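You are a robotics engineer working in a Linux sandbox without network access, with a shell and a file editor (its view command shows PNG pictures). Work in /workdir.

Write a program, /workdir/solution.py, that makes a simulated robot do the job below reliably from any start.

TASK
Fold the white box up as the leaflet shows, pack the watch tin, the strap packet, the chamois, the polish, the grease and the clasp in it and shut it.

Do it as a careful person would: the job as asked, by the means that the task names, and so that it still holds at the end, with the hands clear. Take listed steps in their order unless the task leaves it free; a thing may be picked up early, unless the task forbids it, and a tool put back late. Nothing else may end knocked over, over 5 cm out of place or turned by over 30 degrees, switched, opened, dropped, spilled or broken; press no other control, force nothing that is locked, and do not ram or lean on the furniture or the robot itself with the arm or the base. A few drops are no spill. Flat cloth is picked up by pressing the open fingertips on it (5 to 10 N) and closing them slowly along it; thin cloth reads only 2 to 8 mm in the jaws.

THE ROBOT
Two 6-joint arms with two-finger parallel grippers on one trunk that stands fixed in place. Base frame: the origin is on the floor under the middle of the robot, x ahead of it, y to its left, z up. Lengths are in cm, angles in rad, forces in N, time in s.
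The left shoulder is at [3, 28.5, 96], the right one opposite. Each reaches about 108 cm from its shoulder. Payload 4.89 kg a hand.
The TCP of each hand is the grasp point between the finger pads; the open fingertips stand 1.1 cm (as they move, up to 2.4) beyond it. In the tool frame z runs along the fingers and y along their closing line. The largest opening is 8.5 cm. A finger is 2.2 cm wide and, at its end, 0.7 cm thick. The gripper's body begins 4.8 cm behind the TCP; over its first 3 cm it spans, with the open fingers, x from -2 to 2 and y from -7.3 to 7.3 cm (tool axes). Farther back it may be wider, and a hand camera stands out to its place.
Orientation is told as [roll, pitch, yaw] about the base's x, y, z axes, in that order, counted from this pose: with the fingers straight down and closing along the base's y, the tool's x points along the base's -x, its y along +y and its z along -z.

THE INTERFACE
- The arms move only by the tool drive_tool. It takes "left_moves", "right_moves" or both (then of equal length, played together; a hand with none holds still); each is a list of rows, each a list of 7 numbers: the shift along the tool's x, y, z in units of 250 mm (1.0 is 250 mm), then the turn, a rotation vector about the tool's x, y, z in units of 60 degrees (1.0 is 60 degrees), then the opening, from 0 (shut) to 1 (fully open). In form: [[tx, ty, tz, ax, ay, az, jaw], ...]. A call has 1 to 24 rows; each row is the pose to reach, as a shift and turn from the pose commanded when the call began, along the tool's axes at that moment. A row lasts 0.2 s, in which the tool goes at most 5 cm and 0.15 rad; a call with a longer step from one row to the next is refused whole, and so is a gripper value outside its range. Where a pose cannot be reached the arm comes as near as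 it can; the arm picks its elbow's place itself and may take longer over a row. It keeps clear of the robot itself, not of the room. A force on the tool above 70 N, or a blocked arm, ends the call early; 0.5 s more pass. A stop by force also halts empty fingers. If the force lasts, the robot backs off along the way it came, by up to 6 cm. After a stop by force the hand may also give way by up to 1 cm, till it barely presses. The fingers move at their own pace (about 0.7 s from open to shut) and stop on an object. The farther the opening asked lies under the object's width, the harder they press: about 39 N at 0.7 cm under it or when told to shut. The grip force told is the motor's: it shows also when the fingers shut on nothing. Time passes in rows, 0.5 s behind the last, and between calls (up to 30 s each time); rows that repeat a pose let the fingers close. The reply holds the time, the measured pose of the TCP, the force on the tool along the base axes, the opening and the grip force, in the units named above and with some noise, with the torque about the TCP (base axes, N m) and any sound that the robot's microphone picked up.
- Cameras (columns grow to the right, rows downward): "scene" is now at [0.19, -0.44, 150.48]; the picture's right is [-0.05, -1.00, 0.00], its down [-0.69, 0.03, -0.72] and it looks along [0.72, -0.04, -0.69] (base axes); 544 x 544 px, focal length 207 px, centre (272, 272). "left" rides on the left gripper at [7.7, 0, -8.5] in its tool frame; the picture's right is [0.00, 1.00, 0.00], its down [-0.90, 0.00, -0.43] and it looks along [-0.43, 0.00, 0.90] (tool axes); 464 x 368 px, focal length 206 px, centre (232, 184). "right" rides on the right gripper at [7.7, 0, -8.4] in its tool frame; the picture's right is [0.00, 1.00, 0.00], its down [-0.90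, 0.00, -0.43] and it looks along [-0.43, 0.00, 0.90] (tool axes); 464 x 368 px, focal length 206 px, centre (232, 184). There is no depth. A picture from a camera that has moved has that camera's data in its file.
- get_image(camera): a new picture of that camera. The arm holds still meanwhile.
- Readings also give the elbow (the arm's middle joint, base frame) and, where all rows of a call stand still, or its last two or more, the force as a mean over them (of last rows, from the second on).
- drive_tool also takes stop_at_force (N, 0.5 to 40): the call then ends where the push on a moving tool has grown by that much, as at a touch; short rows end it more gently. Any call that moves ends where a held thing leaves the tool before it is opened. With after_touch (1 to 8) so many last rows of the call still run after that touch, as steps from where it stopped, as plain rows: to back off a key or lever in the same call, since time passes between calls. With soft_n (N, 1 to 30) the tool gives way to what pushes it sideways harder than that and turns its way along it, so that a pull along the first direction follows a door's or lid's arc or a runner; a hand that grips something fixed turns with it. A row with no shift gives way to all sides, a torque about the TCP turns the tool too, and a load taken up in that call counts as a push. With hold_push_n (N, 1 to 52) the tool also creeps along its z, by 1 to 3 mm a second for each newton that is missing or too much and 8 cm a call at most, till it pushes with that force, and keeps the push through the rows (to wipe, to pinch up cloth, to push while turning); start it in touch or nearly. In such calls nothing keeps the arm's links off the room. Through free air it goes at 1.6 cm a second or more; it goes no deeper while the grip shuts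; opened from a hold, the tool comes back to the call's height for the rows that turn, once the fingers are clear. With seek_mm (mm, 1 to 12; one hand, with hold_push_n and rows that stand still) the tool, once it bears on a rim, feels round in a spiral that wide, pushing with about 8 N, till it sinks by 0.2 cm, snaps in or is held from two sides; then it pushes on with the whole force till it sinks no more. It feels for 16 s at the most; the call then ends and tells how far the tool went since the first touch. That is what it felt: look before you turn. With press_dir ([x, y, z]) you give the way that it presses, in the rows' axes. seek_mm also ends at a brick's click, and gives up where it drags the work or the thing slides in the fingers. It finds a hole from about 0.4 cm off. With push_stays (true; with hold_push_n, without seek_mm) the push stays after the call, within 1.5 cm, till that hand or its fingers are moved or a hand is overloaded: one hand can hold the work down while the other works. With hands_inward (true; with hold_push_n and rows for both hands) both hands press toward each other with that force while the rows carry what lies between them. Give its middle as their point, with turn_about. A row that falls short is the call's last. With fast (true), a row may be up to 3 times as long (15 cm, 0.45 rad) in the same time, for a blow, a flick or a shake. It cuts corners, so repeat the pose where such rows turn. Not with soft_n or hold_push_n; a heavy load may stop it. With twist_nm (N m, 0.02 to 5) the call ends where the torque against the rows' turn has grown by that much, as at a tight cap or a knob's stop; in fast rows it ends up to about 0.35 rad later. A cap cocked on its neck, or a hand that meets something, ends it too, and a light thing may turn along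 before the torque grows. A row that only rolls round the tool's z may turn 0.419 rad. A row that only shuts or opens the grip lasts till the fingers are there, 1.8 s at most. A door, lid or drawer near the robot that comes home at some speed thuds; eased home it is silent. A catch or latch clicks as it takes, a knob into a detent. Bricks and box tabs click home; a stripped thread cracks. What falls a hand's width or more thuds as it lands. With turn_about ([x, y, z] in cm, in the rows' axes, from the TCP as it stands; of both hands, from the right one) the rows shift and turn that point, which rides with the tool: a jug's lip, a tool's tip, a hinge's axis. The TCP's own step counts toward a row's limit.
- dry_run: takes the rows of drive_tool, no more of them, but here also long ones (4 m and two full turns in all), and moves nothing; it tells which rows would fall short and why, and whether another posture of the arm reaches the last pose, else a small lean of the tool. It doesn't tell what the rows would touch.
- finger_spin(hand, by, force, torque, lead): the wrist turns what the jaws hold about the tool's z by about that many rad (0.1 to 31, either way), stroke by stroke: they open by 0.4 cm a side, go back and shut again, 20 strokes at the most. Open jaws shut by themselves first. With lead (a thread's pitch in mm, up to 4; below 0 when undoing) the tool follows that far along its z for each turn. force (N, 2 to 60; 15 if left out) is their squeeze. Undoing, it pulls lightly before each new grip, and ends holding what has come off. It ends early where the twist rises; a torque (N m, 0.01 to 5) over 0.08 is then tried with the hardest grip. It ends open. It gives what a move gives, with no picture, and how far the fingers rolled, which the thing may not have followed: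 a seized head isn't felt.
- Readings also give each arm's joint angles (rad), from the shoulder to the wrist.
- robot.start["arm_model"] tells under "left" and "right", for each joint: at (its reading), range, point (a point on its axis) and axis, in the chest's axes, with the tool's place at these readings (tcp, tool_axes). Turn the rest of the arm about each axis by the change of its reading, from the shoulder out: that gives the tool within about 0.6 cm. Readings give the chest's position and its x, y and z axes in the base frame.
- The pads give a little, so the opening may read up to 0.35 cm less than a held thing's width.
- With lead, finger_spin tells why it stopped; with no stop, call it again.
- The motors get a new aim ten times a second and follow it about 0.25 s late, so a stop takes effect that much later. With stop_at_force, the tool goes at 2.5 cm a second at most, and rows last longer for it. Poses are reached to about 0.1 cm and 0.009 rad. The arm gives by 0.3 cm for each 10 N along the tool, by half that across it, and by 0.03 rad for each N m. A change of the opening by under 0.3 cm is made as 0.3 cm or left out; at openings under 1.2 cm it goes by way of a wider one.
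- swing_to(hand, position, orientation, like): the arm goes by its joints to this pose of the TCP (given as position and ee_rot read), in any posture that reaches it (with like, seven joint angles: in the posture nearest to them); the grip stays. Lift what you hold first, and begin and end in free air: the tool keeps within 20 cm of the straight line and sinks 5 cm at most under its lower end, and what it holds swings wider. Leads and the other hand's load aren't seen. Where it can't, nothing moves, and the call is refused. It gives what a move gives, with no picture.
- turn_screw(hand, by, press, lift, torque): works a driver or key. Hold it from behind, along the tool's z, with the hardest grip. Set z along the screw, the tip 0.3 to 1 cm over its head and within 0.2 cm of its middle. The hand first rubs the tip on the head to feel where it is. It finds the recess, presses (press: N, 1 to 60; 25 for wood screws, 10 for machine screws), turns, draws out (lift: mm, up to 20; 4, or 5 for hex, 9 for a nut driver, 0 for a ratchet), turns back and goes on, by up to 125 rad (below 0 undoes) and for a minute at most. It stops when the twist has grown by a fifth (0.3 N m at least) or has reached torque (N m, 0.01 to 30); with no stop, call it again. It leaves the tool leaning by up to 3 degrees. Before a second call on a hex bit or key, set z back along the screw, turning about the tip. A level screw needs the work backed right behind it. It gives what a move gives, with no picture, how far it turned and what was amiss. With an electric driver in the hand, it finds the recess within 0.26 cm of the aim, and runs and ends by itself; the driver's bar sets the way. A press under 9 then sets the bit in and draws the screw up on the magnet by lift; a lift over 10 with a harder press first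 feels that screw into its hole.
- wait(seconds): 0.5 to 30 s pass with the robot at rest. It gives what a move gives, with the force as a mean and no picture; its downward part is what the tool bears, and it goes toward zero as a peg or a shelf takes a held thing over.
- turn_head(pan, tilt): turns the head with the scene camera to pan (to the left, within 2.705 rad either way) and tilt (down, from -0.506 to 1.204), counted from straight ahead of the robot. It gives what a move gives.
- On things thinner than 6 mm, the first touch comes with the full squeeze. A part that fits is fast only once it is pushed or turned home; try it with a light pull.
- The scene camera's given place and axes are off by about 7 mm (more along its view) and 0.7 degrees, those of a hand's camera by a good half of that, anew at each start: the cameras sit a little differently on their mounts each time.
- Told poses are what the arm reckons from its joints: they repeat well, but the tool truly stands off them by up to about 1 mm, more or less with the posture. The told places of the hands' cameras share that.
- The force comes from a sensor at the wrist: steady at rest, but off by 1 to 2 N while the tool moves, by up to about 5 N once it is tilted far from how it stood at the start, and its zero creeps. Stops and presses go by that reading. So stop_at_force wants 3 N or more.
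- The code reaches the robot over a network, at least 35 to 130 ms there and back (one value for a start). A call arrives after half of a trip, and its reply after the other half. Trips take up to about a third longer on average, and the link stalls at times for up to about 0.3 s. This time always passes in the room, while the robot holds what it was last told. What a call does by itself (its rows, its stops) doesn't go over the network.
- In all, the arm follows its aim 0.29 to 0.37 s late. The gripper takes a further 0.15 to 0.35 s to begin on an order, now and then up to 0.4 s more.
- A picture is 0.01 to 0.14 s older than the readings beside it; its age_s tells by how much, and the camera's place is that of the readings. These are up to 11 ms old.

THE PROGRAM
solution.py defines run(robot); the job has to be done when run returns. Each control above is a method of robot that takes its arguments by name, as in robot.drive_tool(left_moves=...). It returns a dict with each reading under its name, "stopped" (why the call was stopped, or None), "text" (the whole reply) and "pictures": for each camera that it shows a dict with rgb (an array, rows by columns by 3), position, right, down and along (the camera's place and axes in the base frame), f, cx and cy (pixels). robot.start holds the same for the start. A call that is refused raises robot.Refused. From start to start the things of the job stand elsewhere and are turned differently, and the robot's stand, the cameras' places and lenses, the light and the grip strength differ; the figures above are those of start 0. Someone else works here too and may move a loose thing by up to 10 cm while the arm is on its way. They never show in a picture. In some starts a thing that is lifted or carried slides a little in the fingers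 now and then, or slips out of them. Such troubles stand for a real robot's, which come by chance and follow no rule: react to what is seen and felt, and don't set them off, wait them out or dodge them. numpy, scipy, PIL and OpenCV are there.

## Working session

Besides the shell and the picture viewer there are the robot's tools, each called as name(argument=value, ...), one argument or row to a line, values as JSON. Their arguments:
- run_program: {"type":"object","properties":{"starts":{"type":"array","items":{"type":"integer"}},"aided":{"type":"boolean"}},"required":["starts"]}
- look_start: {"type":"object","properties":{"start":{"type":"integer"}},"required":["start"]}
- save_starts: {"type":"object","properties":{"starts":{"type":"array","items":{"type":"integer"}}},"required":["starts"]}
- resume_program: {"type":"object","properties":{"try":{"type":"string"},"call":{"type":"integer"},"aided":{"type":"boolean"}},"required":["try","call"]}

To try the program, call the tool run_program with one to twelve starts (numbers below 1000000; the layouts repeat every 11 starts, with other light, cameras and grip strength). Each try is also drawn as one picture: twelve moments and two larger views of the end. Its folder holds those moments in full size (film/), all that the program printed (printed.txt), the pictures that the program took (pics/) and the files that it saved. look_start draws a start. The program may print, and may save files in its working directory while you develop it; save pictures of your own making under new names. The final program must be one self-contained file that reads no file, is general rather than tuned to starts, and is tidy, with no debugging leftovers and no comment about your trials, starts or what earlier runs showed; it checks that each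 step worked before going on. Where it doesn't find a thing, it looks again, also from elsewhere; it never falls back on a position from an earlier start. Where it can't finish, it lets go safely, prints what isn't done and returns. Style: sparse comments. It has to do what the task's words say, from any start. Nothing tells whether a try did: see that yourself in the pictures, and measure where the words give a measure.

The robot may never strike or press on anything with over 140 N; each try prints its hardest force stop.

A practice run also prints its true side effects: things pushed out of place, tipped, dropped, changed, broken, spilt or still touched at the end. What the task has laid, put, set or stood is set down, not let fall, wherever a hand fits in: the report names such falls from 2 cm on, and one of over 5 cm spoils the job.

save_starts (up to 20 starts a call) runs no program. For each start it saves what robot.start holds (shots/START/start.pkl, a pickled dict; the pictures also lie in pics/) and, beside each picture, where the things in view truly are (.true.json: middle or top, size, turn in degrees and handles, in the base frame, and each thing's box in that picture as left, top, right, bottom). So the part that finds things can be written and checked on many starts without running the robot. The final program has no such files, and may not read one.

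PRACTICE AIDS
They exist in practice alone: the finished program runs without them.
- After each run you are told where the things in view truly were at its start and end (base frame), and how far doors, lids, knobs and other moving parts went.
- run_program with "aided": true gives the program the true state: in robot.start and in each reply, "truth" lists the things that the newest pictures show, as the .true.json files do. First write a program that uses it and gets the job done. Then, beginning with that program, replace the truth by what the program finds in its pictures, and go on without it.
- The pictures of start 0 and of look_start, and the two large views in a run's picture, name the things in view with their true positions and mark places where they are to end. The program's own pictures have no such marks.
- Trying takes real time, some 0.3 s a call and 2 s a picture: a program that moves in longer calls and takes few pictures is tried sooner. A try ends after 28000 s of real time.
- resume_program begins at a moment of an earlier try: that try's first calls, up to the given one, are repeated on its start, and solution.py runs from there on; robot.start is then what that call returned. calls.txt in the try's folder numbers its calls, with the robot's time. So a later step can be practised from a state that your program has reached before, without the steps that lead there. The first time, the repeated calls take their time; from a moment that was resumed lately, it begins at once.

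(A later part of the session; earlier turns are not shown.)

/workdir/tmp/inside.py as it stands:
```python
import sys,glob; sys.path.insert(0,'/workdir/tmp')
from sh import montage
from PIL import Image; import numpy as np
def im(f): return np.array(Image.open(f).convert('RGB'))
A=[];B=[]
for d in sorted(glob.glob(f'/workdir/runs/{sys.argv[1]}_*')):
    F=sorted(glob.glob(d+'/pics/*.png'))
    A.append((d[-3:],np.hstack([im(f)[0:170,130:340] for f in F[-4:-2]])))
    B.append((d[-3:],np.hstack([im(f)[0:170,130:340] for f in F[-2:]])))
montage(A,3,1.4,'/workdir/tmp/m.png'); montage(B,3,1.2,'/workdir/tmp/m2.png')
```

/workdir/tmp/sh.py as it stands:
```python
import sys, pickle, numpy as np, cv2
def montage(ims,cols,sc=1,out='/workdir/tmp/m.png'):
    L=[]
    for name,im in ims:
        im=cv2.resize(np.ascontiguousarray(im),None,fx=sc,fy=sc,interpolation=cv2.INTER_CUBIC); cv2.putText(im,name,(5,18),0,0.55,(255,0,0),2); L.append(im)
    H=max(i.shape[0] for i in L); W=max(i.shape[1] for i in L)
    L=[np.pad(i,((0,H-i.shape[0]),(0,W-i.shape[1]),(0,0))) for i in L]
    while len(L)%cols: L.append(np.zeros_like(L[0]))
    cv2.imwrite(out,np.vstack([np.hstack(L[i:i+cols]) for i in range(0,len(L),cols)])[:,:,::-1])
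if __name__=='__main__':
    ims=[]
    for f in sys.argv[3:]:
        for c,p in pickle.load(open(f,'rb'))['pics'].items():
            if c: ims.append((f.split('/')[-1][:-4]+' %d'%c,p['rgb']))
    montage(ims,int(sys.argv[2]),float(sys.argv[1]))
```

View /workdir/tmp/m.png

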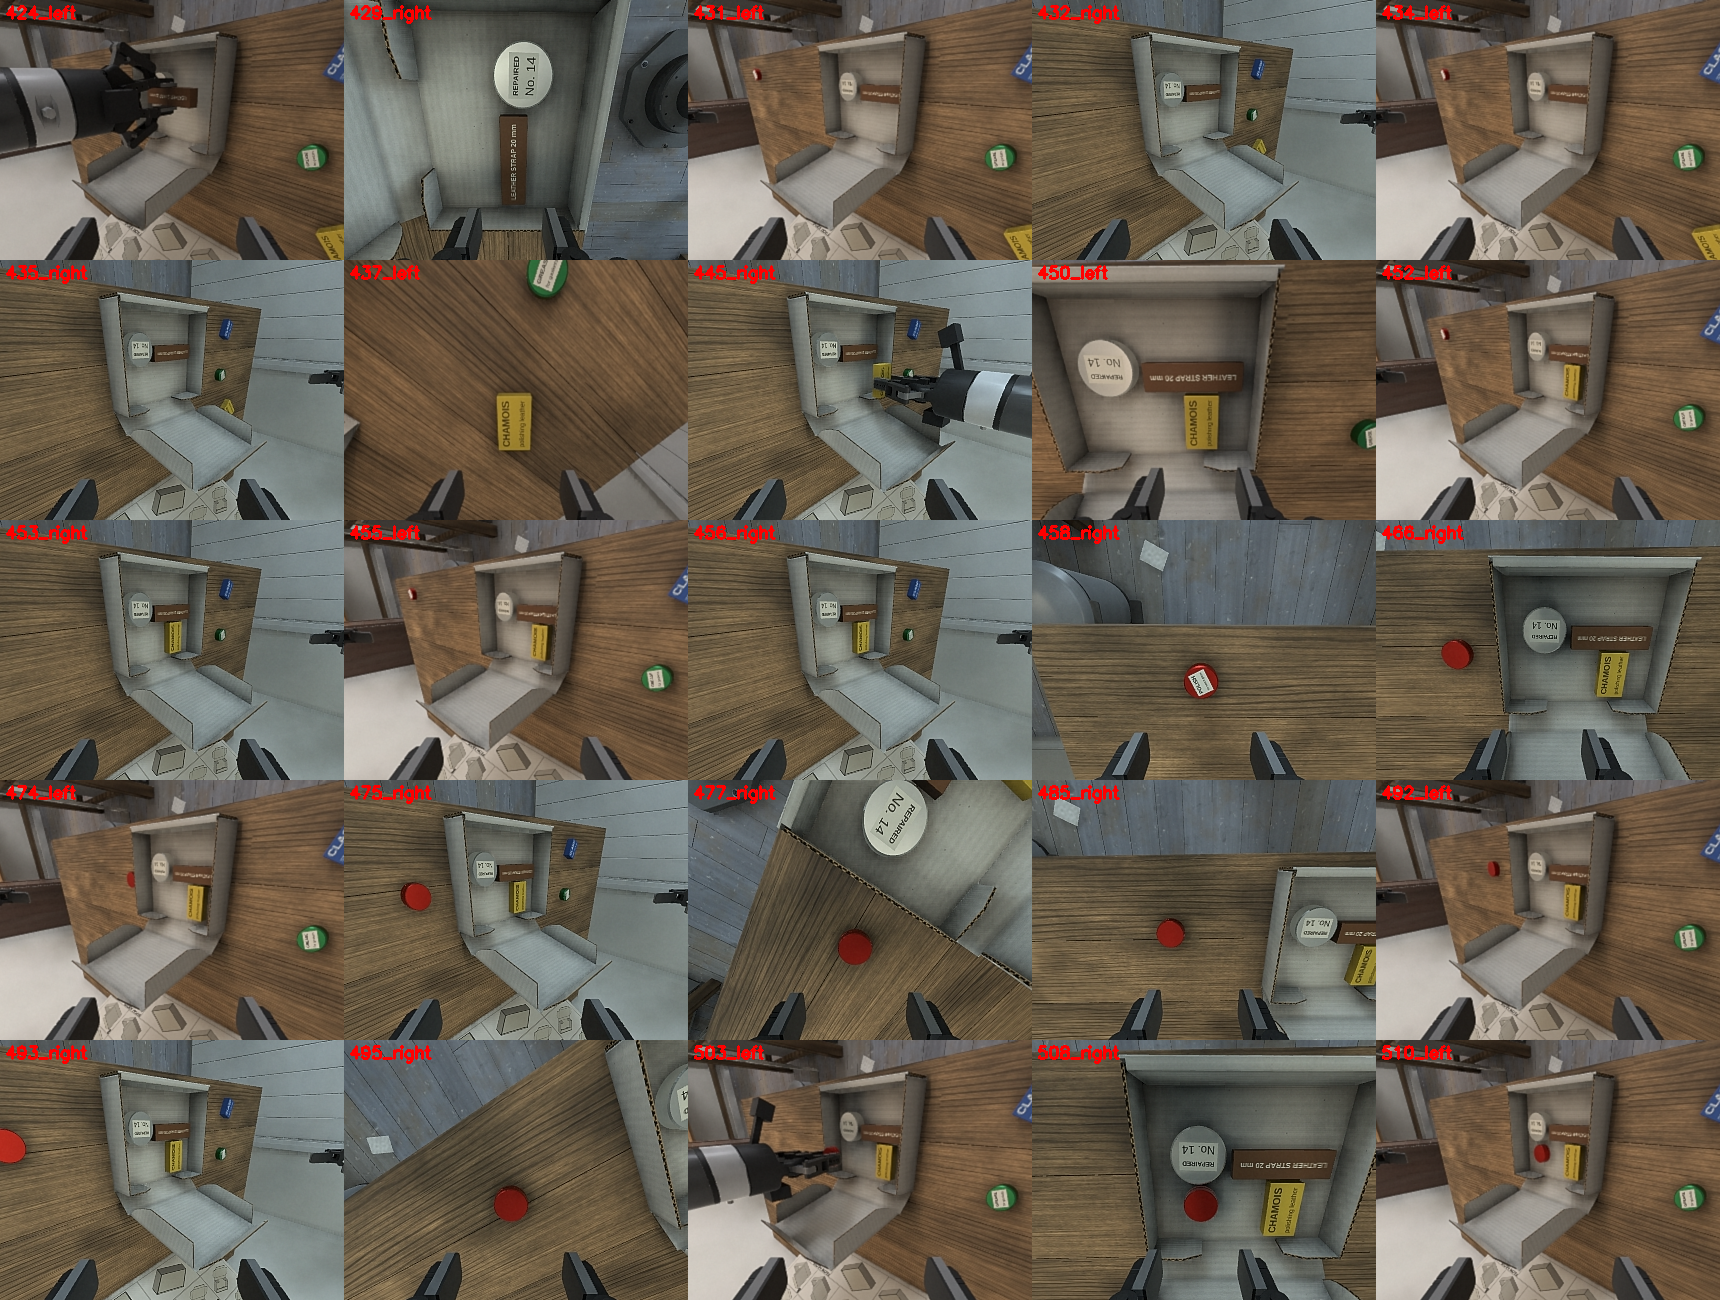

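View /workdir/runs/070_start406/film.png

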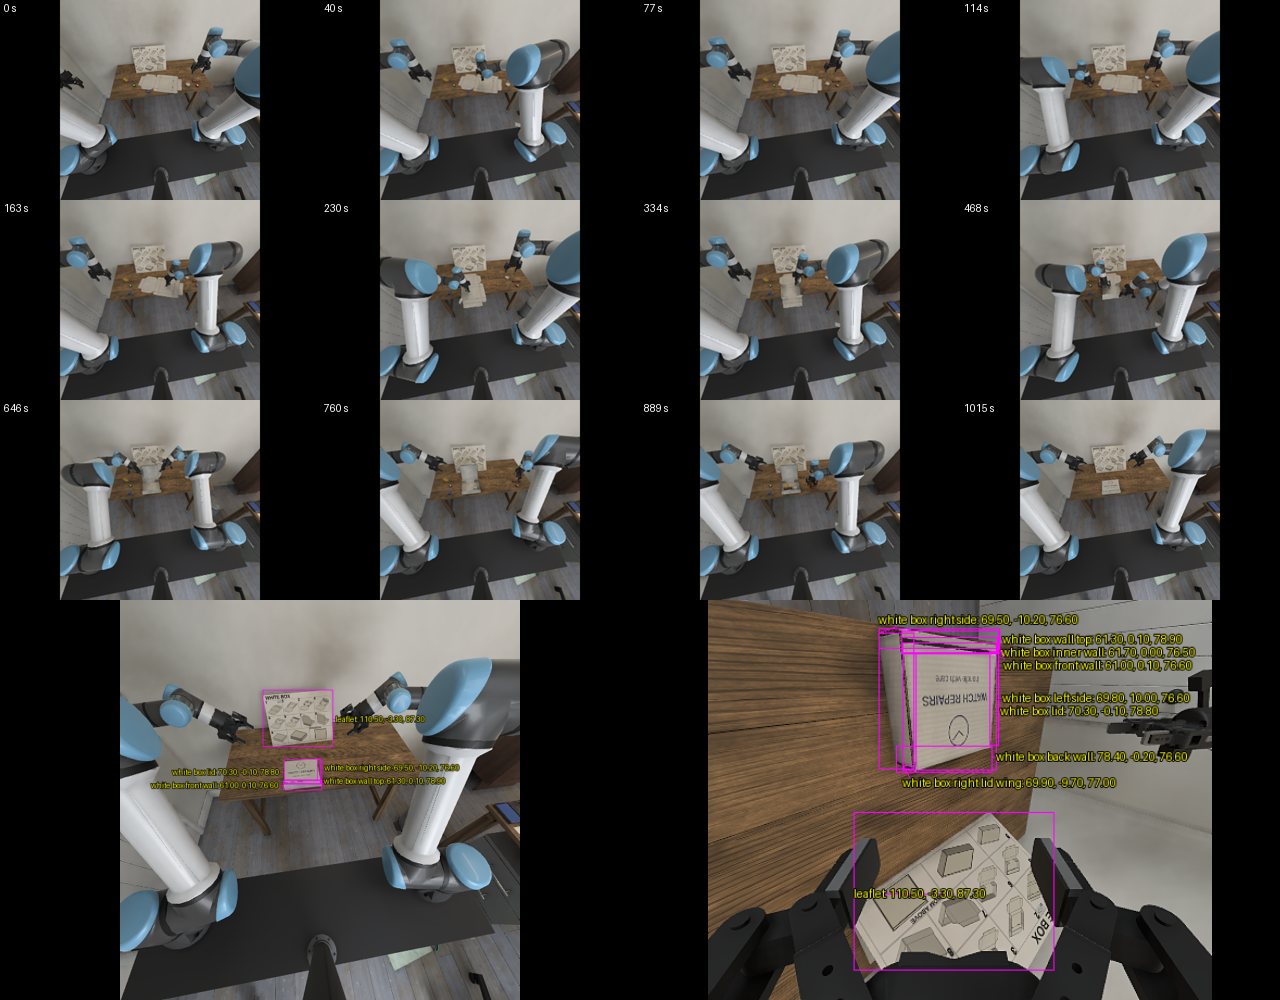

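run_program(
  starts=[511,512,513,514,515,516,517,518,519,520,521],
  aided=false,
)

```text
start 511: the program ran to its end; ended at 771 s after 402 calls; force stops 0; side effects: none; picture: runs/071_start511/film.png
truly, at the start (base frame, cm): white box middle [78.4, 0.2, 74.1], turned -14.0 degrees; watch tin middle [94.3, -27.8, 75.1], turned -13.0 degrees; white box inside top [78.5, 0.3, 74.3], turned -14.0 degrees; strap packet middle [79.2, -29.9, 74.9], turned 124.0 degrees; chamois middle [92.3, 44.6, 74.8], turned 43.0 degrees; polish middle [69.9, -30.1, 74.9], turned -115.0 degrees; grease middle [100.0, 31.5, 74.9], turned -34.0 degrees; clasp middle [67.0, 23.3, 74.8], turned 156.0 degrees; white box left lid wing middle [72.7, 24.3, 74.1], turned to 0.0 degrees (shut 90.0, open 0.0); white box left back ear middle [69.0, 14.0, 74.1], turned to 0.0 degrees (shut 90.0, open 0.0); white box left front ear middle [63.5, -7.6, 74.1], turned to -0.0 degrees (shut 90.0, open 0.0); white box lid flap middle [86.3, 30.9, 74.1], turned to 0.0 degrees (shut 90.0, open 0.0); white box lid middle [83.8, 21.1, 74.1], turned to 0.0 degrees (shut 90.0, open 0.0); white box inner wall middle [74.3, -15.8, 74.1], turned to -0.0 degrees (shut 90.0, open 0.0); white box wall top middle [75.0, -13.2, 74.1], turned to -0.0 degrees (shut 90.0, open 0.0); white box left side middle [66.3, 3.3, 74.1], turned to 0.0 degrees (shut 90.0, open 0.0)
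truly, at the end (base frame, cm): white box right lid wing middle [73.1, -9.3, 76.9], turned to 92.6 degrees (shut 90.0, open 0.0); white box right side middle [72.7, -9.9, 76.6], turned to 89.4 degrees (shut 90.0, open 0.0); white box left lid wing middle [73.2, 9.9, 76.9], turned to 93.4 degrees (shut 90.0, open 0.0); white box left side middle [72.8, 10.4, 76.6], turned to 91.5 degrees (shut 90.0, open 0.0); white box lid middle [73.4, 0.3, 78.8], turned to 93.5 degrees (shut 90.0, open 0.0); white box back wall middle [81.5, 0.3, 76.6], turned to 87.4 degrees (shut 90.0, open 0.0); white box wall top middle [64.4, 0.3, 79.0], turned to 89.0 degrees (shut 90.0, open 0.0); white box inner wall middle [64.8, 0.3, 76.6], turned to 90.1 degrees (shut 90.0, open 0.0); white box front wall middle [64.1, 0.3, 76.6], turned to 89.4 degrees (shut 90.0, open 0.0)
truly, parts that move: white box left lid wing turns from 90 (shut) to 0 (open) degrees: 0 at the start, -0.2 to 172 on the way, 93.4 at the end; white box left back ear turns from 90 (shut) to 0 (open) degrees: 0 at the start, -45.3 to 168.5 on the way, 89.5 at the end; white box left front ear turns from 90 (shut) to 0 (open) degrees: -0 at the start, -45.3 to 155.5 on the way, 89.6 at the end; white box lid flap turns from 90 (shut) to 0 (open) degrees: 0 at the start, 0 to 117.2 on the way, 86.1 at the end; white box lid turns from 90 (shut) to 0 (open) degrees: 0 at the start, -1.3 to 93.5 on the way, 93.5 at the end; white box inner wall turns from 90 (shut) to 0 (open) degrees: -0 at the start, -0 to 110.7 on the way, 90.1 at the end; white box wall top turns from 90 (shut) to 0 (open) degrees: -0 at the start, -0 to 90.9 on the way, 89 at the end; white box left side turns from 90 (shut) to 0 (open) degrees: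 0 at the start, 0 to 152.6 on the way, 91.5 at the end
Trying to pack the polish: stopped in row 6 (right hand): the held thing left the tool; the commanded pose is now the measured one.
Trying to pack the clasp: the jaws missed the clasp.
The box is folded, packed and shut.

start 512: the program ran to its end; ended at 757 s after 376 calls; force stops 0; side effects: none; picture: runs/071_start512/film.png
truly, at the start (base frame, cm): white box middle [79.2, -5.7, 74.1], turned -6.0 degrees; watch tin middle [74.2, -40.2, 75.1], turned -82.0 degrees; white box inside top [79.2, -5.5, 74.3], turned -6.0 degrees; strap packet middle [96.9, -36.1, 74.9], turned -95.0 degrees; chamois middle [81.0, 47.2, 74.8], turned 127.0 degrees; polish middle [73.4, -31.4, 74.9], turned 178.0 degrees; grease middle [87.7, 30.2, 74.9], turned 180.0 degrees; clasp middle [69.9, 29.9, 74.8], turned -81.0 degrees; white box left front ear middle [65.5, -15.5, 74.1], turned to -0.0 degrees (shut 90.0, open 0.0); white box left lid wing middle [70.0, 17.4, 74.1], turned to 0.0 degrees (shut 90.0, open 0.0); white box left back ear middle [67.9, 6.7, 74.1], turned to 0.0 degrees (shut 90.0, open 0.0); white box inner wall middle [77.4, -22.1, 74.1], turned to -0.0 degrees (shut 90.0, open 0.0); white box wall top middle [77.7, -19.4, 74.1], turned to -0.0 degrees (shut 90.0, open 0.0); white box left side middle [66.7, -4.3, 74.1], turned to 0.0 degrees (shut 90.0, open 0.0); white box front wall middle [78.0, -16.7, 74.1], turned to -0.0 degrees (shut 90.0, open 0.0); white box lid flap middle [82.6, 25.9, 74.1], turned to 0.0 degrees (shut 90.0, open 0.0)
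truly, at the end (base frame, cm): white box left lid wing middle [70.6, 9.9, 76.9], turned to 93.1 degrees (shut 90.0, open 0.0); white box right lid wing middle [70.4, -9.3, 76.9], turned to 92.9 degrees (shut 90.0, open 0.0); white box right side middle [70.0, -9.9, 76.6], turned to 89.4 degrees (shut 90.0, open 0.0); white box left side middle [70.1, 10.4, 76.6], turned to 91.5 degrees (shut 90.0, open 0.0); white box lid middle [70.8, 0.3, 78.8], turned to 93.6 degrees (shut 90.0, open 0.0); white box back wall middle [78.8, 0.3, 76.6], turned to 87.4 degrees (shut 90.0, open 0.0); white box wall top middle [61.7, 0.4, 79.0], turned to 90.1 degrees (shut 90.0, open 0.0); white box inner wall middle [62.1, 0.4, 76.6], turned to 89.0 degrees (shut 90.0, open 0.0); white box front wall middle [61.4, 0.4, 76.6], turned to 89.4 degrees (shut 90.0, open 0.0); leaflet middle [108.9, 1.9, 87.3], turned -87.0 degrees
truly, parts that move: white box left front ear turns from 90 (shut) to 0 (open) degrees: -0 at the start, -47.3 to 155.6 on the way, 89.6 at the end; white box left lid wing turns from 90 (shut) to 0 (open) degrees: 0 at the start, -0.4 to 172 on the way, 93.1 at the end; white box left back ear turns from 90 (shut) to 0 (open) degrees: 0 at the start, -47.3 to 168 on the way, 89.5 at the end; white box inner wall turns from 90 (shut) to 0 (open) degrees: -0 at the start, -0 to 110.4 on the way, 89 at the end; white box wall top turns from 90 (shut) to 0 (open) degrees: -0 at the start, -0 to 91 on the way, 90.1 at the end; white box left side turns from 90 (shut) to 0 (open) degrees: 0 at the start, 0 to 153.2 on the way, 91.5 at the end; white box front wall turns from 90 (shut) to 0 (open) degrees: -0 at the start, -0 to 90.5 on the way, 89.4 at the end; white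 box lid flap turns from 90 (shut) to 0 (open) degrees: 0 at the start, 0 to 118.7 on the way, 86.1 at the end
The box is folded, packed and shut.

start 513: the program ran to its end; ended at 814 s after 406 calls; force stops 0; side effects: none; picture: runs/071_start513/film.png
truly, at the start (base frame, cm): white box middle [80.0, -16.6, 74.1], turned 20.0 degrees; watch tin middle [69.3, -40.9, 75.1], turned 115.0 degrees; white box inside top [79.9, -16.4, 74.3], turned 20.0 degrees; strap packet middle [89.1, -53.3, 74.9], turned 77.0 degrees; chamois middle [86.5, 20.1, 74.8], turned 157.0 degrees; polish middle [94.5, -39.4, 74.9], turned 37.0 degrees; grease middle [94.9, 4.7, 74.9], turned -38.0 degrees; clasp middle [84.6, 27.0, 74.8], turned -130.0 degrees; white box left front ear middle [72.0, -31.4, 74.1], turned to -0.0 degrees (shut 90.0, open 0.0); white box left side middle [68.2, -20.8, 74.1], turned to 0.0 degrees (shut 90.0, open 0.0); white box lid flap middle [69.3, 13.3, 74.1], turned to 0.0 degrees (shut 90.0, open 0.0); white box left lid wing middle [61.7, 0.2, 74.1], turned to 0.0 degrees (shut 90.0, open 0.0); white box wall top middle [84.6, -29.6, 74.1], turned to -0.0 degrees (shut 90.0, open 0.0); white box inner wall middle [85.5, -32.1, 74.1], turned to -0.0 degrees (shut 90.0, open 0.0); white box front wall middle [83.7, -27.0, 74.1], turned to -0.0 degrees (shut 90.0, open 0.0); white box lid middle [72.7, 3.8, 74.1], turned to 0.0 degrees (shut 90.0, open 0.0)
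truly, at the end (base frame, cm): white box right lid wing middle [69.9, -9.2, 76.9], turned to 91.5 degrees (shut 90.0, open 0.0); white box right side middle [69.5, -9.7, 76.6], turned to 89.4 degrees (shut 90.0, open 0.0); white box left lid wing middle [70.4, 10.1, 76.9], turned to 93.3 degrees (shut 90.0, open 0.0); white box left side middle [70.0, 10.6, 76.6], turned to 91.5 degrees (shut 90.0, open 0.0); white box lid middle [70.4, 0.5, 78.8], turned to 93.7 degrees (shut 90.0, open 0.0); white box back wall middle [78.5, 0.2, 76.6], turned to 87.5 degrees (shut 90.0, open 0.0); white box wall top middle [61.4, 0.7, 79.0], turned to 90.1 degrees (shut 90.0, open 0.0); white box inner wall middle [61.8, 0.7, 76.6], turned to 89.1 degrees (shut 90.0, open 0.0); white box front wall middle [61.1, 0.7, 76.6], turned to 89.4 degrees (shut 90.0, open 0.0)
truly, parts that move: white box left front ear turns from 90 (shut) to 0 (open) degrees: -0 at the start, -43 to 156.5 on the way, 89.6 at the end; white box left side turns from 90 (shut) to 0 (open) degrees: 0 at the start, 0 to 152 on the way, 91.5 at the end; white box lid flap turns from 90 (shut) to 0 (open) degrees: 0 at the start, 0 to 117 on the way, 86 at the end; white box left lid wing turns from 90 (shut) to 0 (open) degrees: 0 at the start, -0.2 to 172 on the way, 93.3 at the end; white box wall top turns from 90 (shut) to 0 (open) degrees: -0 at the start, -0 to 91.8 on the way, 90.1 at the end; white box inner wall turns from 90 (shut) to 0 (open) degrees: -0 at the start, -0 to 110.9 on the way, 89.1 at the end; white box front wall turns from 90 (shut) to 0 (open) degrees: -0 at the start, -0 to 90.5 on the way, 89.4 at the end; white box lid turns from 90 (shut) to 0 (open) degrees: 0 at the start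, -1.3 to 93.7 on the way, 93.7 at the end
Trying to set the chamois aside: the jaws missed the chamois.
The box is folded, packed and shut.

start 514: the program ran to its end; ended at 762 s after 387 calls; force stops 0; side effects: none; picture: runs/071_start514/film.png
truly, at the start (base frame, cm): white box middle [82.5, 1.3, 74.1], turned -4.0 degrees; watch tin middle [97.3, -32.3, 75.1], turned -63.0 degrees; white box inside top [82.5, 1.4, 74.3], turned -4.0 degrees; strap packet middle [72.4, -22.6, 74.9], turned 122.0 degrees; chamois middle [91.1, 51.3, 74.8], turned 62.0 degrees; polish middle [66.3, -37.6, 74.9], turned 45.0 degrees; grease middle [82.1, 40.0, 74.9], turned -2.0 degrees; clasp middle [72.7, 37.4, 74.8], turned -96.0 degrees; white box left front ear middle [69.1, -9.0, 74.1], turned to -0.0 degrees (shut 90.0, open 0.0); white box left side middle [70.0, 2.2, 74.1], turned to 0.0 degrees (shut 90.0, open 0.0); white box left lid wing middle [72.6, 24.0, 74.1], turned to 0.0 degrees (shut 90.0, open 0.0); white box inner wall middle [81.3, -15.2, 74.1], turned to -0.0 degrees (shut 90.0, open 0.0); white box wall top middle [81.5, -12.5, 74.1], turned to -0.0 degrees (shut 90.0, open 0.0); white box lid flap middle [84.9, 32.9, 74.1], turned to 0.0 degrees (shut 90.0, open 0.0); white box front wall middle [81.7, -9.8, 74.1], turned to -0.0 degrees (shut 90.0, open 0.0); white box lid middle [84.1, 22.8, 74.1], turned to 0.0 degrees (shut 90.0, open 0.0)
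truly, at the end (base frame, cm): white box left lid wing middle [70.8, 9.4, 77.0], turned to 93.7 degrees (shut 90.0, open 0.0); white box right lid wing middle [70.5, -9.8, 77.0], turned to 92.4 degrees (shut 90.0, open 0.0); white box left side middle [70.4, 10.0, 76.6], turned to 91.5 degrees (shut 90.0, open 0.0); white box right side middle [70.1, -10.3, 76.6], turned to 89.5 degrees (shut 90.0, open 0.0); white box lid middle [70.9, -0.1, 78.9], turned to 93.2 degrees (shut 90.0, open 0.0); white box back wall middle [79.0, -0.3, 76.6], turned to 87.4 degrees (shut 90.0, open 0.0); white box wall top middle [61.9, 0.0, 79.0], turned to 89.6 degrees (shut 90.0, open 0.0); white box inner wall middle [62.3, 0.0, 76.6], turned to 89.6 degrees (shut 90.0, open 0.0); white box front wall middle [61.5, 0.0, 76.6], turned to 89.4 degrees (shut 90.0, open 0.0); leaflet middle [109.8, 14.8, 87.3], turned -93.0 degrees
truly, parts that move: white box left front ear turns from 90 (shut) to 0 (open) degrees: -0 at the start, -45 to 155.4 on the way, 89.6 at the end; white box left side turns from 90 (shut) to 0 (open) degrees: 0 at the start, 0 to 152.5 on the way, 91.5 at the end; white box left lid wing turns from 90 (shut) to 0 (open) degrees: 0 at the start, -0.4 to 172 on the way, 93.7 at the end; white box inner wall turns from 90 (shut) to 0 (open) degrees: -0 at the start, -0 to 110.6 on the way, 89.6 at the end; white box wall top turns from 90 (shut) to 0 (open) degrees: -0 at the start, -0 to 92.2 on the way, 89.6 at the end; white box lid flap turns from 90 (shut) to 0 (open) degrees: 0 at the start, 0 to 118.2 on the way, 86.4 at the end; white box front wall turns from 90 (shut) to 0 (open) degrees: -0 at the start, -0.2 to 90.5 on the way, 89.4 at the end;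 white box lid turns from 90 (shut) to 0 (open) degrees: 0 at the start, -0.8 to 93.2 on the way, 93.2 at the end
The box is folded, packed and shut.

start 515: the program ran to its end; ended at 778 s after 409 calls; force stops 0; side effects: none; picture: runs/071_start515/film.png
truly, at the start (base frame, cm): white box middle [79.4, -11.5, 74.1], turned 161.0 degrees; watch tin middle [93.8, -41.9, 75.1], turned 161.0 degrees; white box inside top [79.4, -11.6, 74.3], turned 161.0 degrees; strap packet middle [78.9, -52.5, 74.9], turned 118.0 degrees; chamois middle [88.3, 31.0, 74.8], turned -20.0 degrees; polish middle [98.1, -49.2, 74.9], turned -106.0 degrees; grease middle [108.5, 15.1, 74.9], turned -146.0 degrees; clasp middle [69.7, 30.8, 74.8], turned -128.0 degrees; white box right front ear middle [71.3, 3.3, 74.1], turned to -0.0 degrees (shut 90.0, open 0.0); white box right lid wing middle [61.3, -28.4, 74.1], turned to 0.0 degrees (shut 90.0, open 0.0); white box lid flap middle [69.0, -41.4, 74.1], turned to 0.0 degrees (shut 90.0, open 0.0); white box right side middle [67.6, -7.3, 74.1], turned to 0.0 degrees (shut 90.0, open 0.0); white box right back ear middle [64.0, -17.8, 74.1], turned to 0.0 degrees (shut 90.0, open 0.0); white box lid middle [72.3, -31.9, 74.1], turned to -0.0 degrees (shut 90.0, open 0.0); white box inner wall middle [84.8, 4.1, 74.1], turned to -0.0 degrees (shut 90.0, open 0.0); white box wall top middle [84.0, 1.6, 74.1], turned to -0.0 degrees (shut 90.0, open 0.0)
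truly, at the end (base frame, cm): white box left lid wing middle [73.8, 9.8, 77.0], turned to 92.6 degrees (shut 90.0, open 0.0); white box right lid wing middle [73.6, -9.4, 77.0], turned to 92.2 degrees (shut 90.0, open 0.0); white box left side middle [73.4, 10.3, 76.6], turned to 91.5 degrees (shut 90.0, open 0.0); white box right side middle [73.2, -10.0, 76.6], turned to 89.4 degrees (shut 90.0, open 0.0); white box lid middle [74.0, 0.2, 78.9], turned to 93.2 degrees (shut 90.0, open 0.0); white box back wall middle [82.1, 0.1, 76.6], turned to 87.4 degrees (shut 90.0, open 0.0); white box wall top middle [65.0, 0.3, 79.0], turned to 90.3 degrees (shut 90.0, open 0.0); white box inner wall middle [65.3, 0.3, 76.6], turned to 88.9 degrees (shut 90.0, open 0.0); white box front wall middle [64.6, 0.3, 76.6], turned to 89.4 degrees (shut 90.0, open 0.0); leaflet middle [116.1, -16.4, 87.3], turned -93.0 degrees
truly, parts that move: white box right front ear turns from 90 (shut) to 0 (open) degrees: -0 at the start, -47.3 to 154.6 on the way, 89.6 at the end; white box right lid wing turns from 90 (shut) to 0 (open) degrees: 0 at the start, 0 to 172 on the way, 92.2 at the end; white box lid flap turns from 90 (shut) to 0 (open) degrees: 0 at the start, 0 to 119.6 on the way, 86.5 at the end; white box right side turns from 90 (shut) to 0 (open) degrees: 0 at the start, 0 to 153.2 on the way, 89.4 at the end; white box right back ear turns from 90 (shut) to 0 (open) degrees: 0 at the start, -47.2 to 168.1 on the way, 89.4 at the end; white box lid turns from 90 (shut) to 0 (open) degrees: -0 at the start, -1.2 to 93.2 on the way, 93.2 at the end; white box inner wall turns from 90 (shut) to 0 (open) degrees: -0 at the start, -0 to 110.5 on the way, 88.9 at the end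; white box wall top turns from 90 (shut) to 0 (open) degrees: -0 at the start, -0 to 91.8 on the way, 90.3 at the end
Trying to set the watch tin aside: stopped in row 5 (right hand): the held thing left the tool; the commanded pose is now the measured one.
Trying to set the watch tin aside: a finger met something on its way to the watch tin.
The box is folded, packed and shut.

start 516: the program ran to its end; ended at 744 s after 387 calls; force stops 0; side effects: none; picture: runs/071_start516/film.png
truly, at the start (base frame, cm): white box middle [75.4, -19.4, 74.1], turned -17.0 degrees; watch tin middle [67.9, -44.4, 75.1], turned -146.0 degrees; white box inside top [75.4, -19.2, 74.3], turned -17.0 degrees; strap packet middle [72.5, -56.9, 74.9], turned -100.0 degrees; chamois middle [88.2, 30.7, 74.8], turned -138.0 degrees; polish middle [65.2, -55.4, 74.9], turned -154.0 degrees; grease middle [76.2, 19.5, 74.9], turned -161.0 degrees; clasp middle [64.4, 3.2, 74.8], turned 140.0 degrees; white box left lid wing middle [70.6, 4.9, 74.1], turned to 0.0 degrees (shut 90.0, open 0.0); white box left back ear middle [66.5, -5.3, 74.1], turned to 0.0 degrees (shut 90.0, open 0.0); white box lid middle [81.6, 1.3, 74.1], turned to 0.0 degrees (shut 90.0, open 0.0); white box lid flap middle [84.4, 11.0, 74.1], turned to 0.0 degrees (shut 90.0, open 0.0); white box left side middle [63.4, -15.8, 74.1], turned to 0.0 degrees (shut 90.0, open 0.0); white box back wall middle [78.6, -8.8, 74.1], turned to -0.0 degrees (shut 90.0, open 0.0); white box left front ear middle [60.2, -26.6, 74.1], turned to -0.0 degrees (shut 90.0, open 0.0); white box inner wall middle [70.7, -35.2, 74.1], turned to -0.0 degrees (shut 90.0, open 0.0)
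truly, at the end (base frame, cm): white box left lid wing middle [70.5, 9.9, 77.0], turned to 92.7 degrees (shut 90.0, open 0.0); white box right lid wing middle [70.0, -9.3, 77.0], turned to 91.7 degrees (shut 90.0, open 0.0); white box left side middle [70.1, 10.4, 76.6], turned to 91.5 degrees (shut 90.0, open 0.0); white box right side middle [69.6, -9.9, 76.6], turned to 89.5 degrees (shut 90.0, open 0.0); white box lid middle [70.6, 0.3, 78.9], turned to 93.0 degrees (shut 90.0, open 0.0); white box back wall middle [78.6, 0.1, 76.6], turned to 87.4 degrees (shut 90.0, open 0.0); white box wall top middle [61.5, 0.5, 78.9], turned to 92.1 degrees (shut 90.0, open 0.0); white box inner wall middle [61.9, 0.5, 76.6], turned to 87.1 degrees (shut 90.0, open 0.0); white box front wall middle [61.2, 0.5, 76.6], turned to 89.4 degrees (shut 90.0, open 0.0)
truly, parts that move: white box left lid wing turns from 90 (shut) to 0 (open) degrees: 0 at the start, -0.5 to 172 on the way, 92.7 at the end; white box left back ear turns from 90 (shut) to 0 (open) degrees: 0 at the start, -38.9 to 168.3 on the way, 89.5 at the end; white box lid turns from 90 (shut) to 0 (open) degrees: 0 at the start, -1.3 to 93 on the way, 93 at the end; white box lid flap turns from 90 (shut) to 0 (open) degrees: 0 at the start, 0 to 117.9 on the way, 86.6 at the end; white box left side turns from 90 (shut) to 0 (open) degrees: 0 at the start, 0 to 150.8 on the way, 91.5 at the end; white box back wall turns from 90 (shut) to 0 (open) degrees: -0 at the start, -0.2 to 90.5 on the way, 87.4 at the end; white box left front ear turns from 90 (shut) to 0 (open) degrees: -0 at the start, -39 to 153.8 on the way, 89.6 at the end; white box inner wall turns from 90 (shut) to 0 (open) degrees: -0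 at the start, -0 to 110.4 on the way, 87.1 at the end
The box is folded, packed and shut.

start 517: the program ran to its end; ended at 742 s after 371 calls; force stops 0; side effects: none; picture: runs/071_start517/film.png
truly, at the start (base frame, cm): white box middle [75.9, -7.1, 74.1], turned -23.0 degrees; watch tin middle [98.0, -51.0, 75.1], turned 47.0 degrees; white box inside top [76.0, -6.9, 74.3], turned -23.0 degrees; strap packet middle [82.6, -52.8, 74.9], turned 75.0 degrees; chamois middle [81.9, 33.1, 74.8], turned 13.0 degrees; polish middle [77.0, -36.0, 74.9], turned -19.0 degrees; grease middle [93.8, 29.4, 74.9], turned 21.0 degrees; clasp middle [66.9, 22.6, 74.8], turned -130.0 degrees; white box inner wall middle [69.6, -22.3, 74.1], turned to -0.0 degrees (shut 90.0, open 0.0); white box wall top middle [70.6, -19.8, 74.1], turned to -0.0 degrees (shut 90.0, open 0.0); white box front wall middle [71.7, -17.3, 74.1], turned to -0.0 degrees (shut 90.0, open 0.0); white box right front ear middle [83.2, -22.3, 74.1], turned to -0.0 degrees (shut 90.0, open 0.0); white box left back ear middle [68.6, 8.0, 74.1], turned to 0.0 degrees (shut 90.0, open 0.0); white box left front ear middle [60.0, -12.6, 74.1], turned to -0.0 degrees (shut 90.0, open 0.0); white box left side middle [64.3, -2.2, 74.1], turned to 0.0 degrees (shut 90.0, open 0.0); white box left lid wing middle [73.7, 17.7, 74.1], turned to 0.0 degrees (shut 90.0, open 0.0)
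truly, at the end (base frame, cm): white box left lid wing middle [70.7, 9.7, 76.9], turned to 93.1 degrees (shut 90.0, open 0.0); white box right lid wing middle [70.5, -9.5, 76.9], turned to 92.4 degrees (shut 90.0, open 0.0); white box left side middle [70.3, 10.2, 76.6], turned to 91.5 degrees (shut 90.0, open 0.0); white box right side middle [70.0, -10.1, 76.6], turned to 89.5 degrees (shut 90.0, open 0.0); white box lid middle [70.9, 0.1, 78.8], turned to 93.8 degrees (shut 90.0, open 0.0); white box back wall middle [78.9, 0.0, 76.6], turned to 87.5 degrees (shut 90.0, open 0.0); white box wall top middle [61.8, 0.2, 78.9], turned to 92.4 degrees (shut 90.0, open 0.0); white box inner wall middle [62.2, 0.2, 76.6], turned to 86.7 degrees (shut 90.0, open 0.0); white box front wall middle [61.5, 0.2, 76.6], turned to 89.4 degrees (shut 90.0, open 0.0); leaflet middle [108.5, -10.8, 87.3], turned -91.0 degrees
truly, parts that move: white box inner wall turns from 90 (shut) to 0 (open) degrees: -0 at the start, -0 to 110.5 on the way, 86.7 at the end; white box wall top turns from 90 (shut) to 0 (open) degrees: -0 at the start, -0 to 92.4 on the way, 92.4 at the end; white box front wall turns from 90 (shut) to 0 (open) degrees: -0 at the start, -0 to 90.5 on the way, 89.4 at the end; white box right front ear turns from 90 (shut) to 0 (open) degrees: -0 at the start, -52.9 to 158.1 on the way, 89.6 at the end; white box left back ear turns from 90 (shut) to 0 (open) degrees: 0 at the start, -65.6 to 168.2 on the way, 89.5 at the end; white box left front ear turns from 90 (shut) to 0 (open) degrees: -0 at the start, -65.6 to 156.7 on the way, 89.6 at the end; white box left side turns from 90 (shut) to 0 (open) degrees: 0 at the start, 0 to 158.2 on the way, 91.5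 at the end; white box left lid wing turns from 90 (shut) to 0 (open) degrees: 0 at the start, -0.2 to 172 on the way, 93.1 at the end
The box is folded, packed and shut.

start 518: the program ran to its end; ended at 694 s after 350 calls; force stops 0; side effects: none; picture: runs/071_start518/film.png
truly, at the start (base frame, cm): white box middle [79.3, -3.1, 74.1], turned -17.0 degrees; watch tin middle [102.9, -35.8, 75.1], turned 122.0 degrees; white box inside top [79.4, -2.9, 74.3], turned -17.0 degrees; strap packet middle [63.5, -35.0, 74.9], turned -87.0 degrees; chamois middle [91.0, 44.4, 74.8], turned -1.0 degrees; polish middle [84.2, -29.7, 74.9], turned -79.0 degrees; grease middle [97.3, 32.4, 74.9], turned -74.0 degrees; clasp middle [81.0, 41.1, 74.8], turned 172.0 degrees; white box left lid wing middle [74.6, 21.2, 74.1], turned to 0.0 degrees (shut 90.0, open 0.0); white box inner wall middle [74.5, -18.9, 74.1], turned to -0.0 degrees (shut 90.0, open 0.0); white box wall top middle [75.3, -16.3, 74.1], turned to -0.0 degrees (shut 90.0, open 0.0); white box left back ear middle [70.5, 11.1, 74.1], turned to 0.0 degrees (shut 90.0, open 0.0); white box left front ear middle [64.1, -10.2, 74.1], turned to -0.0 degrees (shut 90.0, open 0.0); white box front wall middle [76.1, -13.7, 74.1], turned to -0.0 degrees (shut 90.0, open 0.0); white box lid middle [85.6, 17.6, 74.1], turned to 0.0 degrees (shut 90.0, open 0.0); white box lid flap middle [88.5, 27.3, 74.1], turned to 0.0 degrees (shut 90.0, open 0.0)
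truly, at the end (base frame, cm): white box left lid wing middle [70.8, 9.9, 77.0], turned to 93.1 degrees (shut 90.0, open 0.0); white box right lid wing middle [70.3, -9.3, 77.0], turned to 91.9 degrees (shut 90.0, open 0.0); white box left side middle [70.3, 10.4, 76.6], turned to 91.5 degrees (shut 90.0, open 0.0); white box right side middle [69.9, -9.8, 76.6], turned to 89.6 degrees (shut 90.0, open 0.0); white box lid middle [70.8, 0.3, 78.9], turned to 93.2 degrees (shut 90.0, open 0.0); white box back wall middle [78.9, 0.1, 76.6], turned to 87.4 degrees (shut 90.0, open 0.0); white box wall top middle [61.8, 0.5, 78.9], turned to 91.7 degrees (shut 90.0, open 0.0); white box inner wall middle [62.2, 0.5, 76.6], turned to 87.4 degrees (shut 90.0, open 0.0); white box front wall middle [61.4, 0.5, 76.6], turned to 89.4 degrees (shut 90.0, open 0.0)
truly, parts that move: white box left lid wing turns from 90 (shut) to 0 (open) degrees: 0 at the start, 0 to 172 on the way, 93.1 at the end; white box inner wall turns from 90 (shut) to 0 (open) degrees: -0 at the start, -0 to 110.3 on the way, 87.4 at the end; white box wall top turns from 90 (shut) to 0 (open) degrees: -0 at the start, -0 to 93.3 on the way, 91.7 at the end; white box left back ear turns from 90 (shut) to 0 (open) degrees: 0 at the start, -44.2 to 168.3 on the way, 89.5 at the end; white box left front ear turns from 90 (shut) to 0 (open) degrees: -0 at the start, -44.2 to 154.8 on the way, 89.6 at the end; white box front wall turns from 90 (shut) to 0 (open) degrees: -0 at the start, -0.1 to 90.5 on the way, 89.4 at the end; white box lid turns from 90 (shut) to 0 (open) degrees: 0 at the start, -1.2 to 93.2 on the way, 93.2 at the end; white box lid flap turns from 90 (shut) to 0 (open) degrees: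 0 at the start, 0 to 117.3 on the way, 86.5 at the end
The box is folded, packed and shut.

start 519: the program ran to its end; ended at 805 s after 427 calls; force stops 0; side effects: none; picture: runs/071_start519/film.png
truly, at the start (base frame, cm): white box middle [82.4, -6.3, 74.1], turned 31.0 degrees; watch tin middle [78.4, -31.2, 75.1], turned -5.0 degrees; white box inside top [82.3, -6.2, 74.3], turned 31.0 degrees; strap packet middle [79.3, -42.6, 74.9], turned -50.0 degrees; chamois middle [72.8, 32.1, 74.8], turned -79.0 degrees; polish middle [90.6, -36.3, 74.9], turned 71.0 degrees; grease middle [82.8, 50.7, 74.9], turned -53.0 degrees; clasp middle [78.2, 39.6, 74.8], turned -70.0 degrees; white box lid flap middle [66.3, 21.0, 74.1], turned to 0.0 degrees (shut 90.0, open 0.0); white box lid middle [71.4, 12.3, 74.1], turned to -0.0 degrees (shut 90.0, open 0.0); white box right lid wing middle [81.2, 18.5, 74.1], turned to 0.0 degrees (shut 90.0, open 0.0); white box left lid wing middle [61.3, 6.7, 74.1], turned to 0.0 degrees (shut 90.0, open 0.0); white box left front ear middle [77.3, -22.4, 74.1], turned to -0.0 degrees (shut 90.0, open 0.0); white box back wall middle [76.8, 3.2, 74.1], turned to -0.0 degrees (shut 90.0, open 0.0); white box right back ear middle [87.6, 9.6, 74.1], turned to 0.0 degrees (shut 90.0, open 0.0); white box left back ear middle [66.0, -3.2, 74.1], turned to 0.0 degrees (shut 90.0, open 0.0)
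truly, at the end (base frame, cm): white box right lid wing middle [73.6, -9.5, 77.0], turned to 92.6 degrees (shut 90.0, open 0.0); white box left lid wing middle [73.9, 9.7, 77.0], turned to 93.6 degrees (shut 90.0, open 0.0); white box right side middle [73.1, -10.1, 76.6], turned to 89.4 degrees (shut 90.0, open 0.0); white box left side middle [73.5, 10.2, 76.6], turned to 91.5 degrees (shut 90.0, open 0.0); white box lid middle [74.0, 0.1, 78.8], turned to 93.3 degrees (shut 90.0, open 0.0); white box back wall middle [82.1, -0.1, 76.6], turned to 87.4 degrees (shut 90.0, open 0.0); white box wall top middle [65.0, 0.3, 79.0], turned to 89.4 degrees (shut 90.0, open 0.0); white box lid flap middle [65.8, 0.2, 76.8], turned to 86.4 degrees (shut 90.0, open 0.0); white box inner wall middle [65.4, 0.3, 76.6], turned to 89.8 degrees (shut 90.0, open 0.0); white box front wall middle [64.6, 0.3, 76.6], turned to 89.4 degrees (shut 90.0, open 0.0); leaflet middle [112.4, -8.9, 87.3], turned -88.0 degrees
truly, parts that move: white box lid flap turns from 90 (shut) to 0 (open) degrees: 0 at the start, 0 to 119.5 on the way, 86.4 at the end; white box lid turns from 90 (shut) to 0 (open) degrees: -0 at the start, -1.3 to 93.3 on the way, 93.3 at the end; white box right lid wing turns from 90 (shut) to 0 (open) degrees: 0 at the start, 0 to 172 on the way, 92.6 at the end; white box left lid wing turns from 90 (shut) to 0 (open) degrees: 0 at the start, -0.6 to 172 on the way, 93.6 at the end; white box left front ear turns from 90 (shut) to 0 (open) degrees: -0 at the start, -36.5 to 155.2 on the way, 89.6 at the end; white box back wall turns from 90 (shut) to 0 (open) degrees: -0 at the start, -0.2 to 90.5 on the way, 87.4 at the end; white box right back ear turns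 from 90 (shut) to 0 (open) degrees: 0 at the start, -47.9 to 170.8 on the way, 89.4 at the end; white box left back ear turns from 90 (shut) to 0 (open) degrees: 0 at the start, -36.4 to 168.3 on the way, 89.5 at the end
Trying to set the watch tin aside: stopped in row 5 (right hand): the held thing left the tool; the commanded pose is now the measured one.
Trying to set the chamois aside: the jaws missed the chamois.
Trying to pack the clasp: stopped in row 5 (left hand): the held thing left the tool; the commanded pose is now the measured one.
The box is folded, packed and shut.

start 520: the program ran to its end; ended at 836 s after 421 calls; force stops 0; side effects: none; picture: runs/071_start520/film.png
truly, at the start (base frame, cm): white box middle [79.3, -10.2, 74.1], turned 12.0 degrees; watch tin middle [97.5, -44.2, 75.1], turned -96.0 degrees; white box inside top [79.3, -10.0, 74.3], turned 12.0 degrees; strap packet middle [82.0, -37.4, 74.9], turned 64.0 degrees; chamois middle [95.8, 23.7, 74.8], turned -155.0 degrees; polish middle [62.0, -10.2, 74.9], turned -176.0 degrees; grease middle [76.6, 43.3, 74.9], turned 162.0 degrees; clasp middle [75.6, 29.5, 74.8], turned -126.0 degrees; white box lid flap middle [72.9, 20.9, 74.1], turned to 0.0 degrees (shut 90.0, open 0.0); white box lid middle [74.9, 11.0, 74.1], turned to 0.0 degrees (shut 90.0, open 0.0); white box left lid wing middle [63.5, 8.9, 74.1], turned to 0.0 degrees (shut 90.0, open 0.0); ink pad middle [28.5, -91.2, 76.8], turned 180.0 degrees; white box right lid wing middle [86.2, 13.7, 74.1], turned to 0.0 degrees (shut 90.0, open 0.0); white box back wall middle [77.1, 0.7, 74.1], turned to -0.0 degrees (shut 90.0, open 0.0); white box left back ear middle [64.8, -2.0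, 74.1], turned to 0.0 degrees (shut 90.0, open 0.0)
truly, at the end (base frame, cm): white box left lid wing middle [71.3, 9.2, 77.0], turned to 93.5 degrees (shut 90.0, open 0.0); white box left side middle [70.9, 9.7, 76.6], turned to 91.5 degrees (shut 90.0, open 0.0); white box right lid wing middle [70.2, -10.0, 77.0], turned to 91.3 degrees (shut 90.0, open 0.0); white box right side middle [69.8, -10.5, 76.6], turned to 89.8 degrees (shut 90.0, open 0.0); white box lid middle [71.1, -0.4, 78.9], turned to 93.0 degrees (shut 90.0, open 0.0); white box back wall middle [79.1, -0.9, 76.6], turned to 87.4 degrees (shut 90.0, open 0.0); white box wall top middle [62.0, 0.1, 78.9], turned to 94.8 degrees (shut 90.0, open 0.0); white box inner wall middle [62.4, 0.1, 76.5], turned to 84.3 degrees (shut 90.0, open 0.0); white box front wall middle [61.7, 0.1, 76.6], turned to 89.4 degrees (shut 90.0, open 0.0); leaflet middle [111.2, -6.6, 87.3], turned -89.0 degrees
truly, parts that move: white box lid flap turns from 90 (shut) to 0 (open) degrees: 0 at the start, 0 to 119.2 on the way, 86.6 at the end; white box lid turns from 90 (shut) to 0 (open) degrees: 0 at the start, -1.3 to 93 on the way, 93 at the end; white box left lid wing turns from 90 (shut) to 0 (open) degrees: 0 at the start, 0 to 172 on the way, 93.5 at the end; white box right lid wing turns from 90 (shut) to 0 (open) degrees: 0 at the start, 0 to 172 on the way, 91.3 at the end; white box back wall turns from 90 (shut) to 0 (open) degrees: -0 at the start, -0.1 to 89.3 on the way, 87.4 at the end; white box left back ear turns from 90 (shut) to 0 (open) degrees: 0 at the start, -47.8 to 172 on the way, 89.5 at the end; white box left front ear turns from 90 (shut) to 0 (open) degrees: -0 at the start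, -47.9 to 155 on the way, 89.6 at the end; white box left side turns from 90 (shut) to 0 (open) degrees: 0 at the start, 0 to 153.3 on the way, 91.5 at the end
Trying to roll the front wall over and lock it: the front stands at 52 degrees.
The box is folded, packed and shut.

start 521: the program ran to its end; ended at 752 s after 375 calls; force stops 0; side effects: none; picture: runs/071_start521/film.png
truly, at the start (base frame, cm): white box middle [80.7, -9.0, 74.1], turned -11.0 degrees; watch tin middle [93.6, -30.7, 75.1], turned 118.0 degrees; white box inside top [80.7, -8.9, 74.3], turned -11.0 degrees; strap packet middle [76.3, -36.2, 74.9], turned 7.0 degrees; chamois middle [92.9, 36.3, 74.8], turned -180.0 degrees; polish middle [91.5, -42.2, 74.9], turned 163.0 degrees; grease middle [70.0, 37.4, 74.9], turned -24.0 degrees; clasp middle [66.6, 12.9, 74.8], turned -37.0 degrees; white box left lid wing middle [73.5, 14.7, 74.1], turned to 0.0 degrees (shut 90.0, open 0.0); white box left back ear middle [70.5, 4.2, 74.1], turned to 0.0 degrees (shut 90.0, open 0.0); white box inner wall middle [77.5, -25.2, 74.1], turned to -0.0 degrees (shut 90.0, open 0.0); white box left front ear middle [66.2, -17.7, 74.1], turned to -0.0 degrees (shut 90.0, open 0.0); white box wall top middle [78.0, -22.6, 74.1], turned to -0.0 degrees (shut 90.0, open 0.0); white box front wall middle [78.5, -19.9, 74.1], turned to -0.0 degrees (shut 90.0, open 0.0); white box left side middle [68.3, -6.6, 74.1], turned to 0.0 degrees (shut 90.0, open 0.0); white box lid middle [84.8, 12.2, 74.1], turned to 0.0 degrees (shut 90.0, open 0.0)
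truly, at the end (base frame, cm): white box right lid wing middle [70.6, -9.1, 76.9], turned to 92.8 degrees (shut 90.0, open 0.0); white box right side middle [70.1, -9.6, 76.6], turned to 89.8 degrees (shut 90.0, open 0.0); white box left lid wing middle [70.6, 10.1, 76.9], turned to 93.0 degrees (shut 90.0, open 0.0); white box left side middle [70.2, 10.6, 76.6], turned to 91.5 degrees (shut 90.0, open 0.0); white box lid middle [70.9, 0.5, 78.8], turned to 93.6 degrees (shut 90.0, open 0.0); white box back wall middle [78.9, 0.5, 76.6], turned to 87.4 degrees (shut 90.0, open 0.0); white box wall top middle [61.8, 0.5, 78.9], turned to 94.2 degrees (shut 90.0, open 0.0); white box inner wall middle [62.2, 0.5, 76.5], turned to 85.0 degrees (shut 90.0, open 0.0); white box front wall middle [61.5, 0.5, 76.6], turned to 89.4 degrees (shut 90.0, open 0.0)
truly, parts that move: white box left lid wing turns from 90 (shut) to 0 (open) degrees: 0 at the start, 0 to 172 on the way, 93 at the end; white box left back ear turns from 90 (shut) to 0 (open) degrees: 0 at the start, -53.3 to 169.4 on the way, 89.5 at the end; white box inner wall turns from 90 (shut) to 0 (open) degrees: -0 at the start, -0 to 110.2 on the way, 85 at the end; white box left front ear turns from 90 (shut) to 0 (open) degrees: -0 at the start, -53.4 to 156.3 on the way, 89.6 at the end; white box wall top turns from 90 (shut) to 0 (open) degrees: -0 at the start, -0 to 94.2 on the way, 94.2 at the end; white box front wall turns from 90 (shut) to 0 (open) degrees: -0 at the start, -0 to 90.5 on the way, 89.4 at the end; white box left side turns from 90 (shut) to 0 (open) degrees: 0 at the start, 0 to 154.7 on the way, 91.5 at the end; white box lid turns from 90 (shut) to 0 (open) degrees: 0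 at the start, -1.2 to 93.6 on the way, 93.6 at the end
The box is folded, packed and shut.
```

```bash
cd /workdir; python3 tmp/inside.py 071; cmp solution.py runs/071_start521/solution.py && echo "solution.py is the tried file"
for p in "left the tool" "jaws missed" "met something" "front stands"; do echo "$p: $(cat runs/07[01]_*/printed.txt | grep -c "$p") in $(grep -l "$p" runs/07[01]_*/printed.txt | wc -l) tries"; done; grep -h "^Trying\|^Not" runs/07[01]_*/printed.txt | wc -l; grep -n "#" solution.py
```

```text
solution.py is the tried file
left the tool: 16 in 8 tries
jaws missed: 3 in 3 tries
met something: 1 in 1 tries
front stands: 2 in 2 tries
22
22:# A waypoint of the TCP; step is the way per row. R or jaw None leaves it as it is.
```

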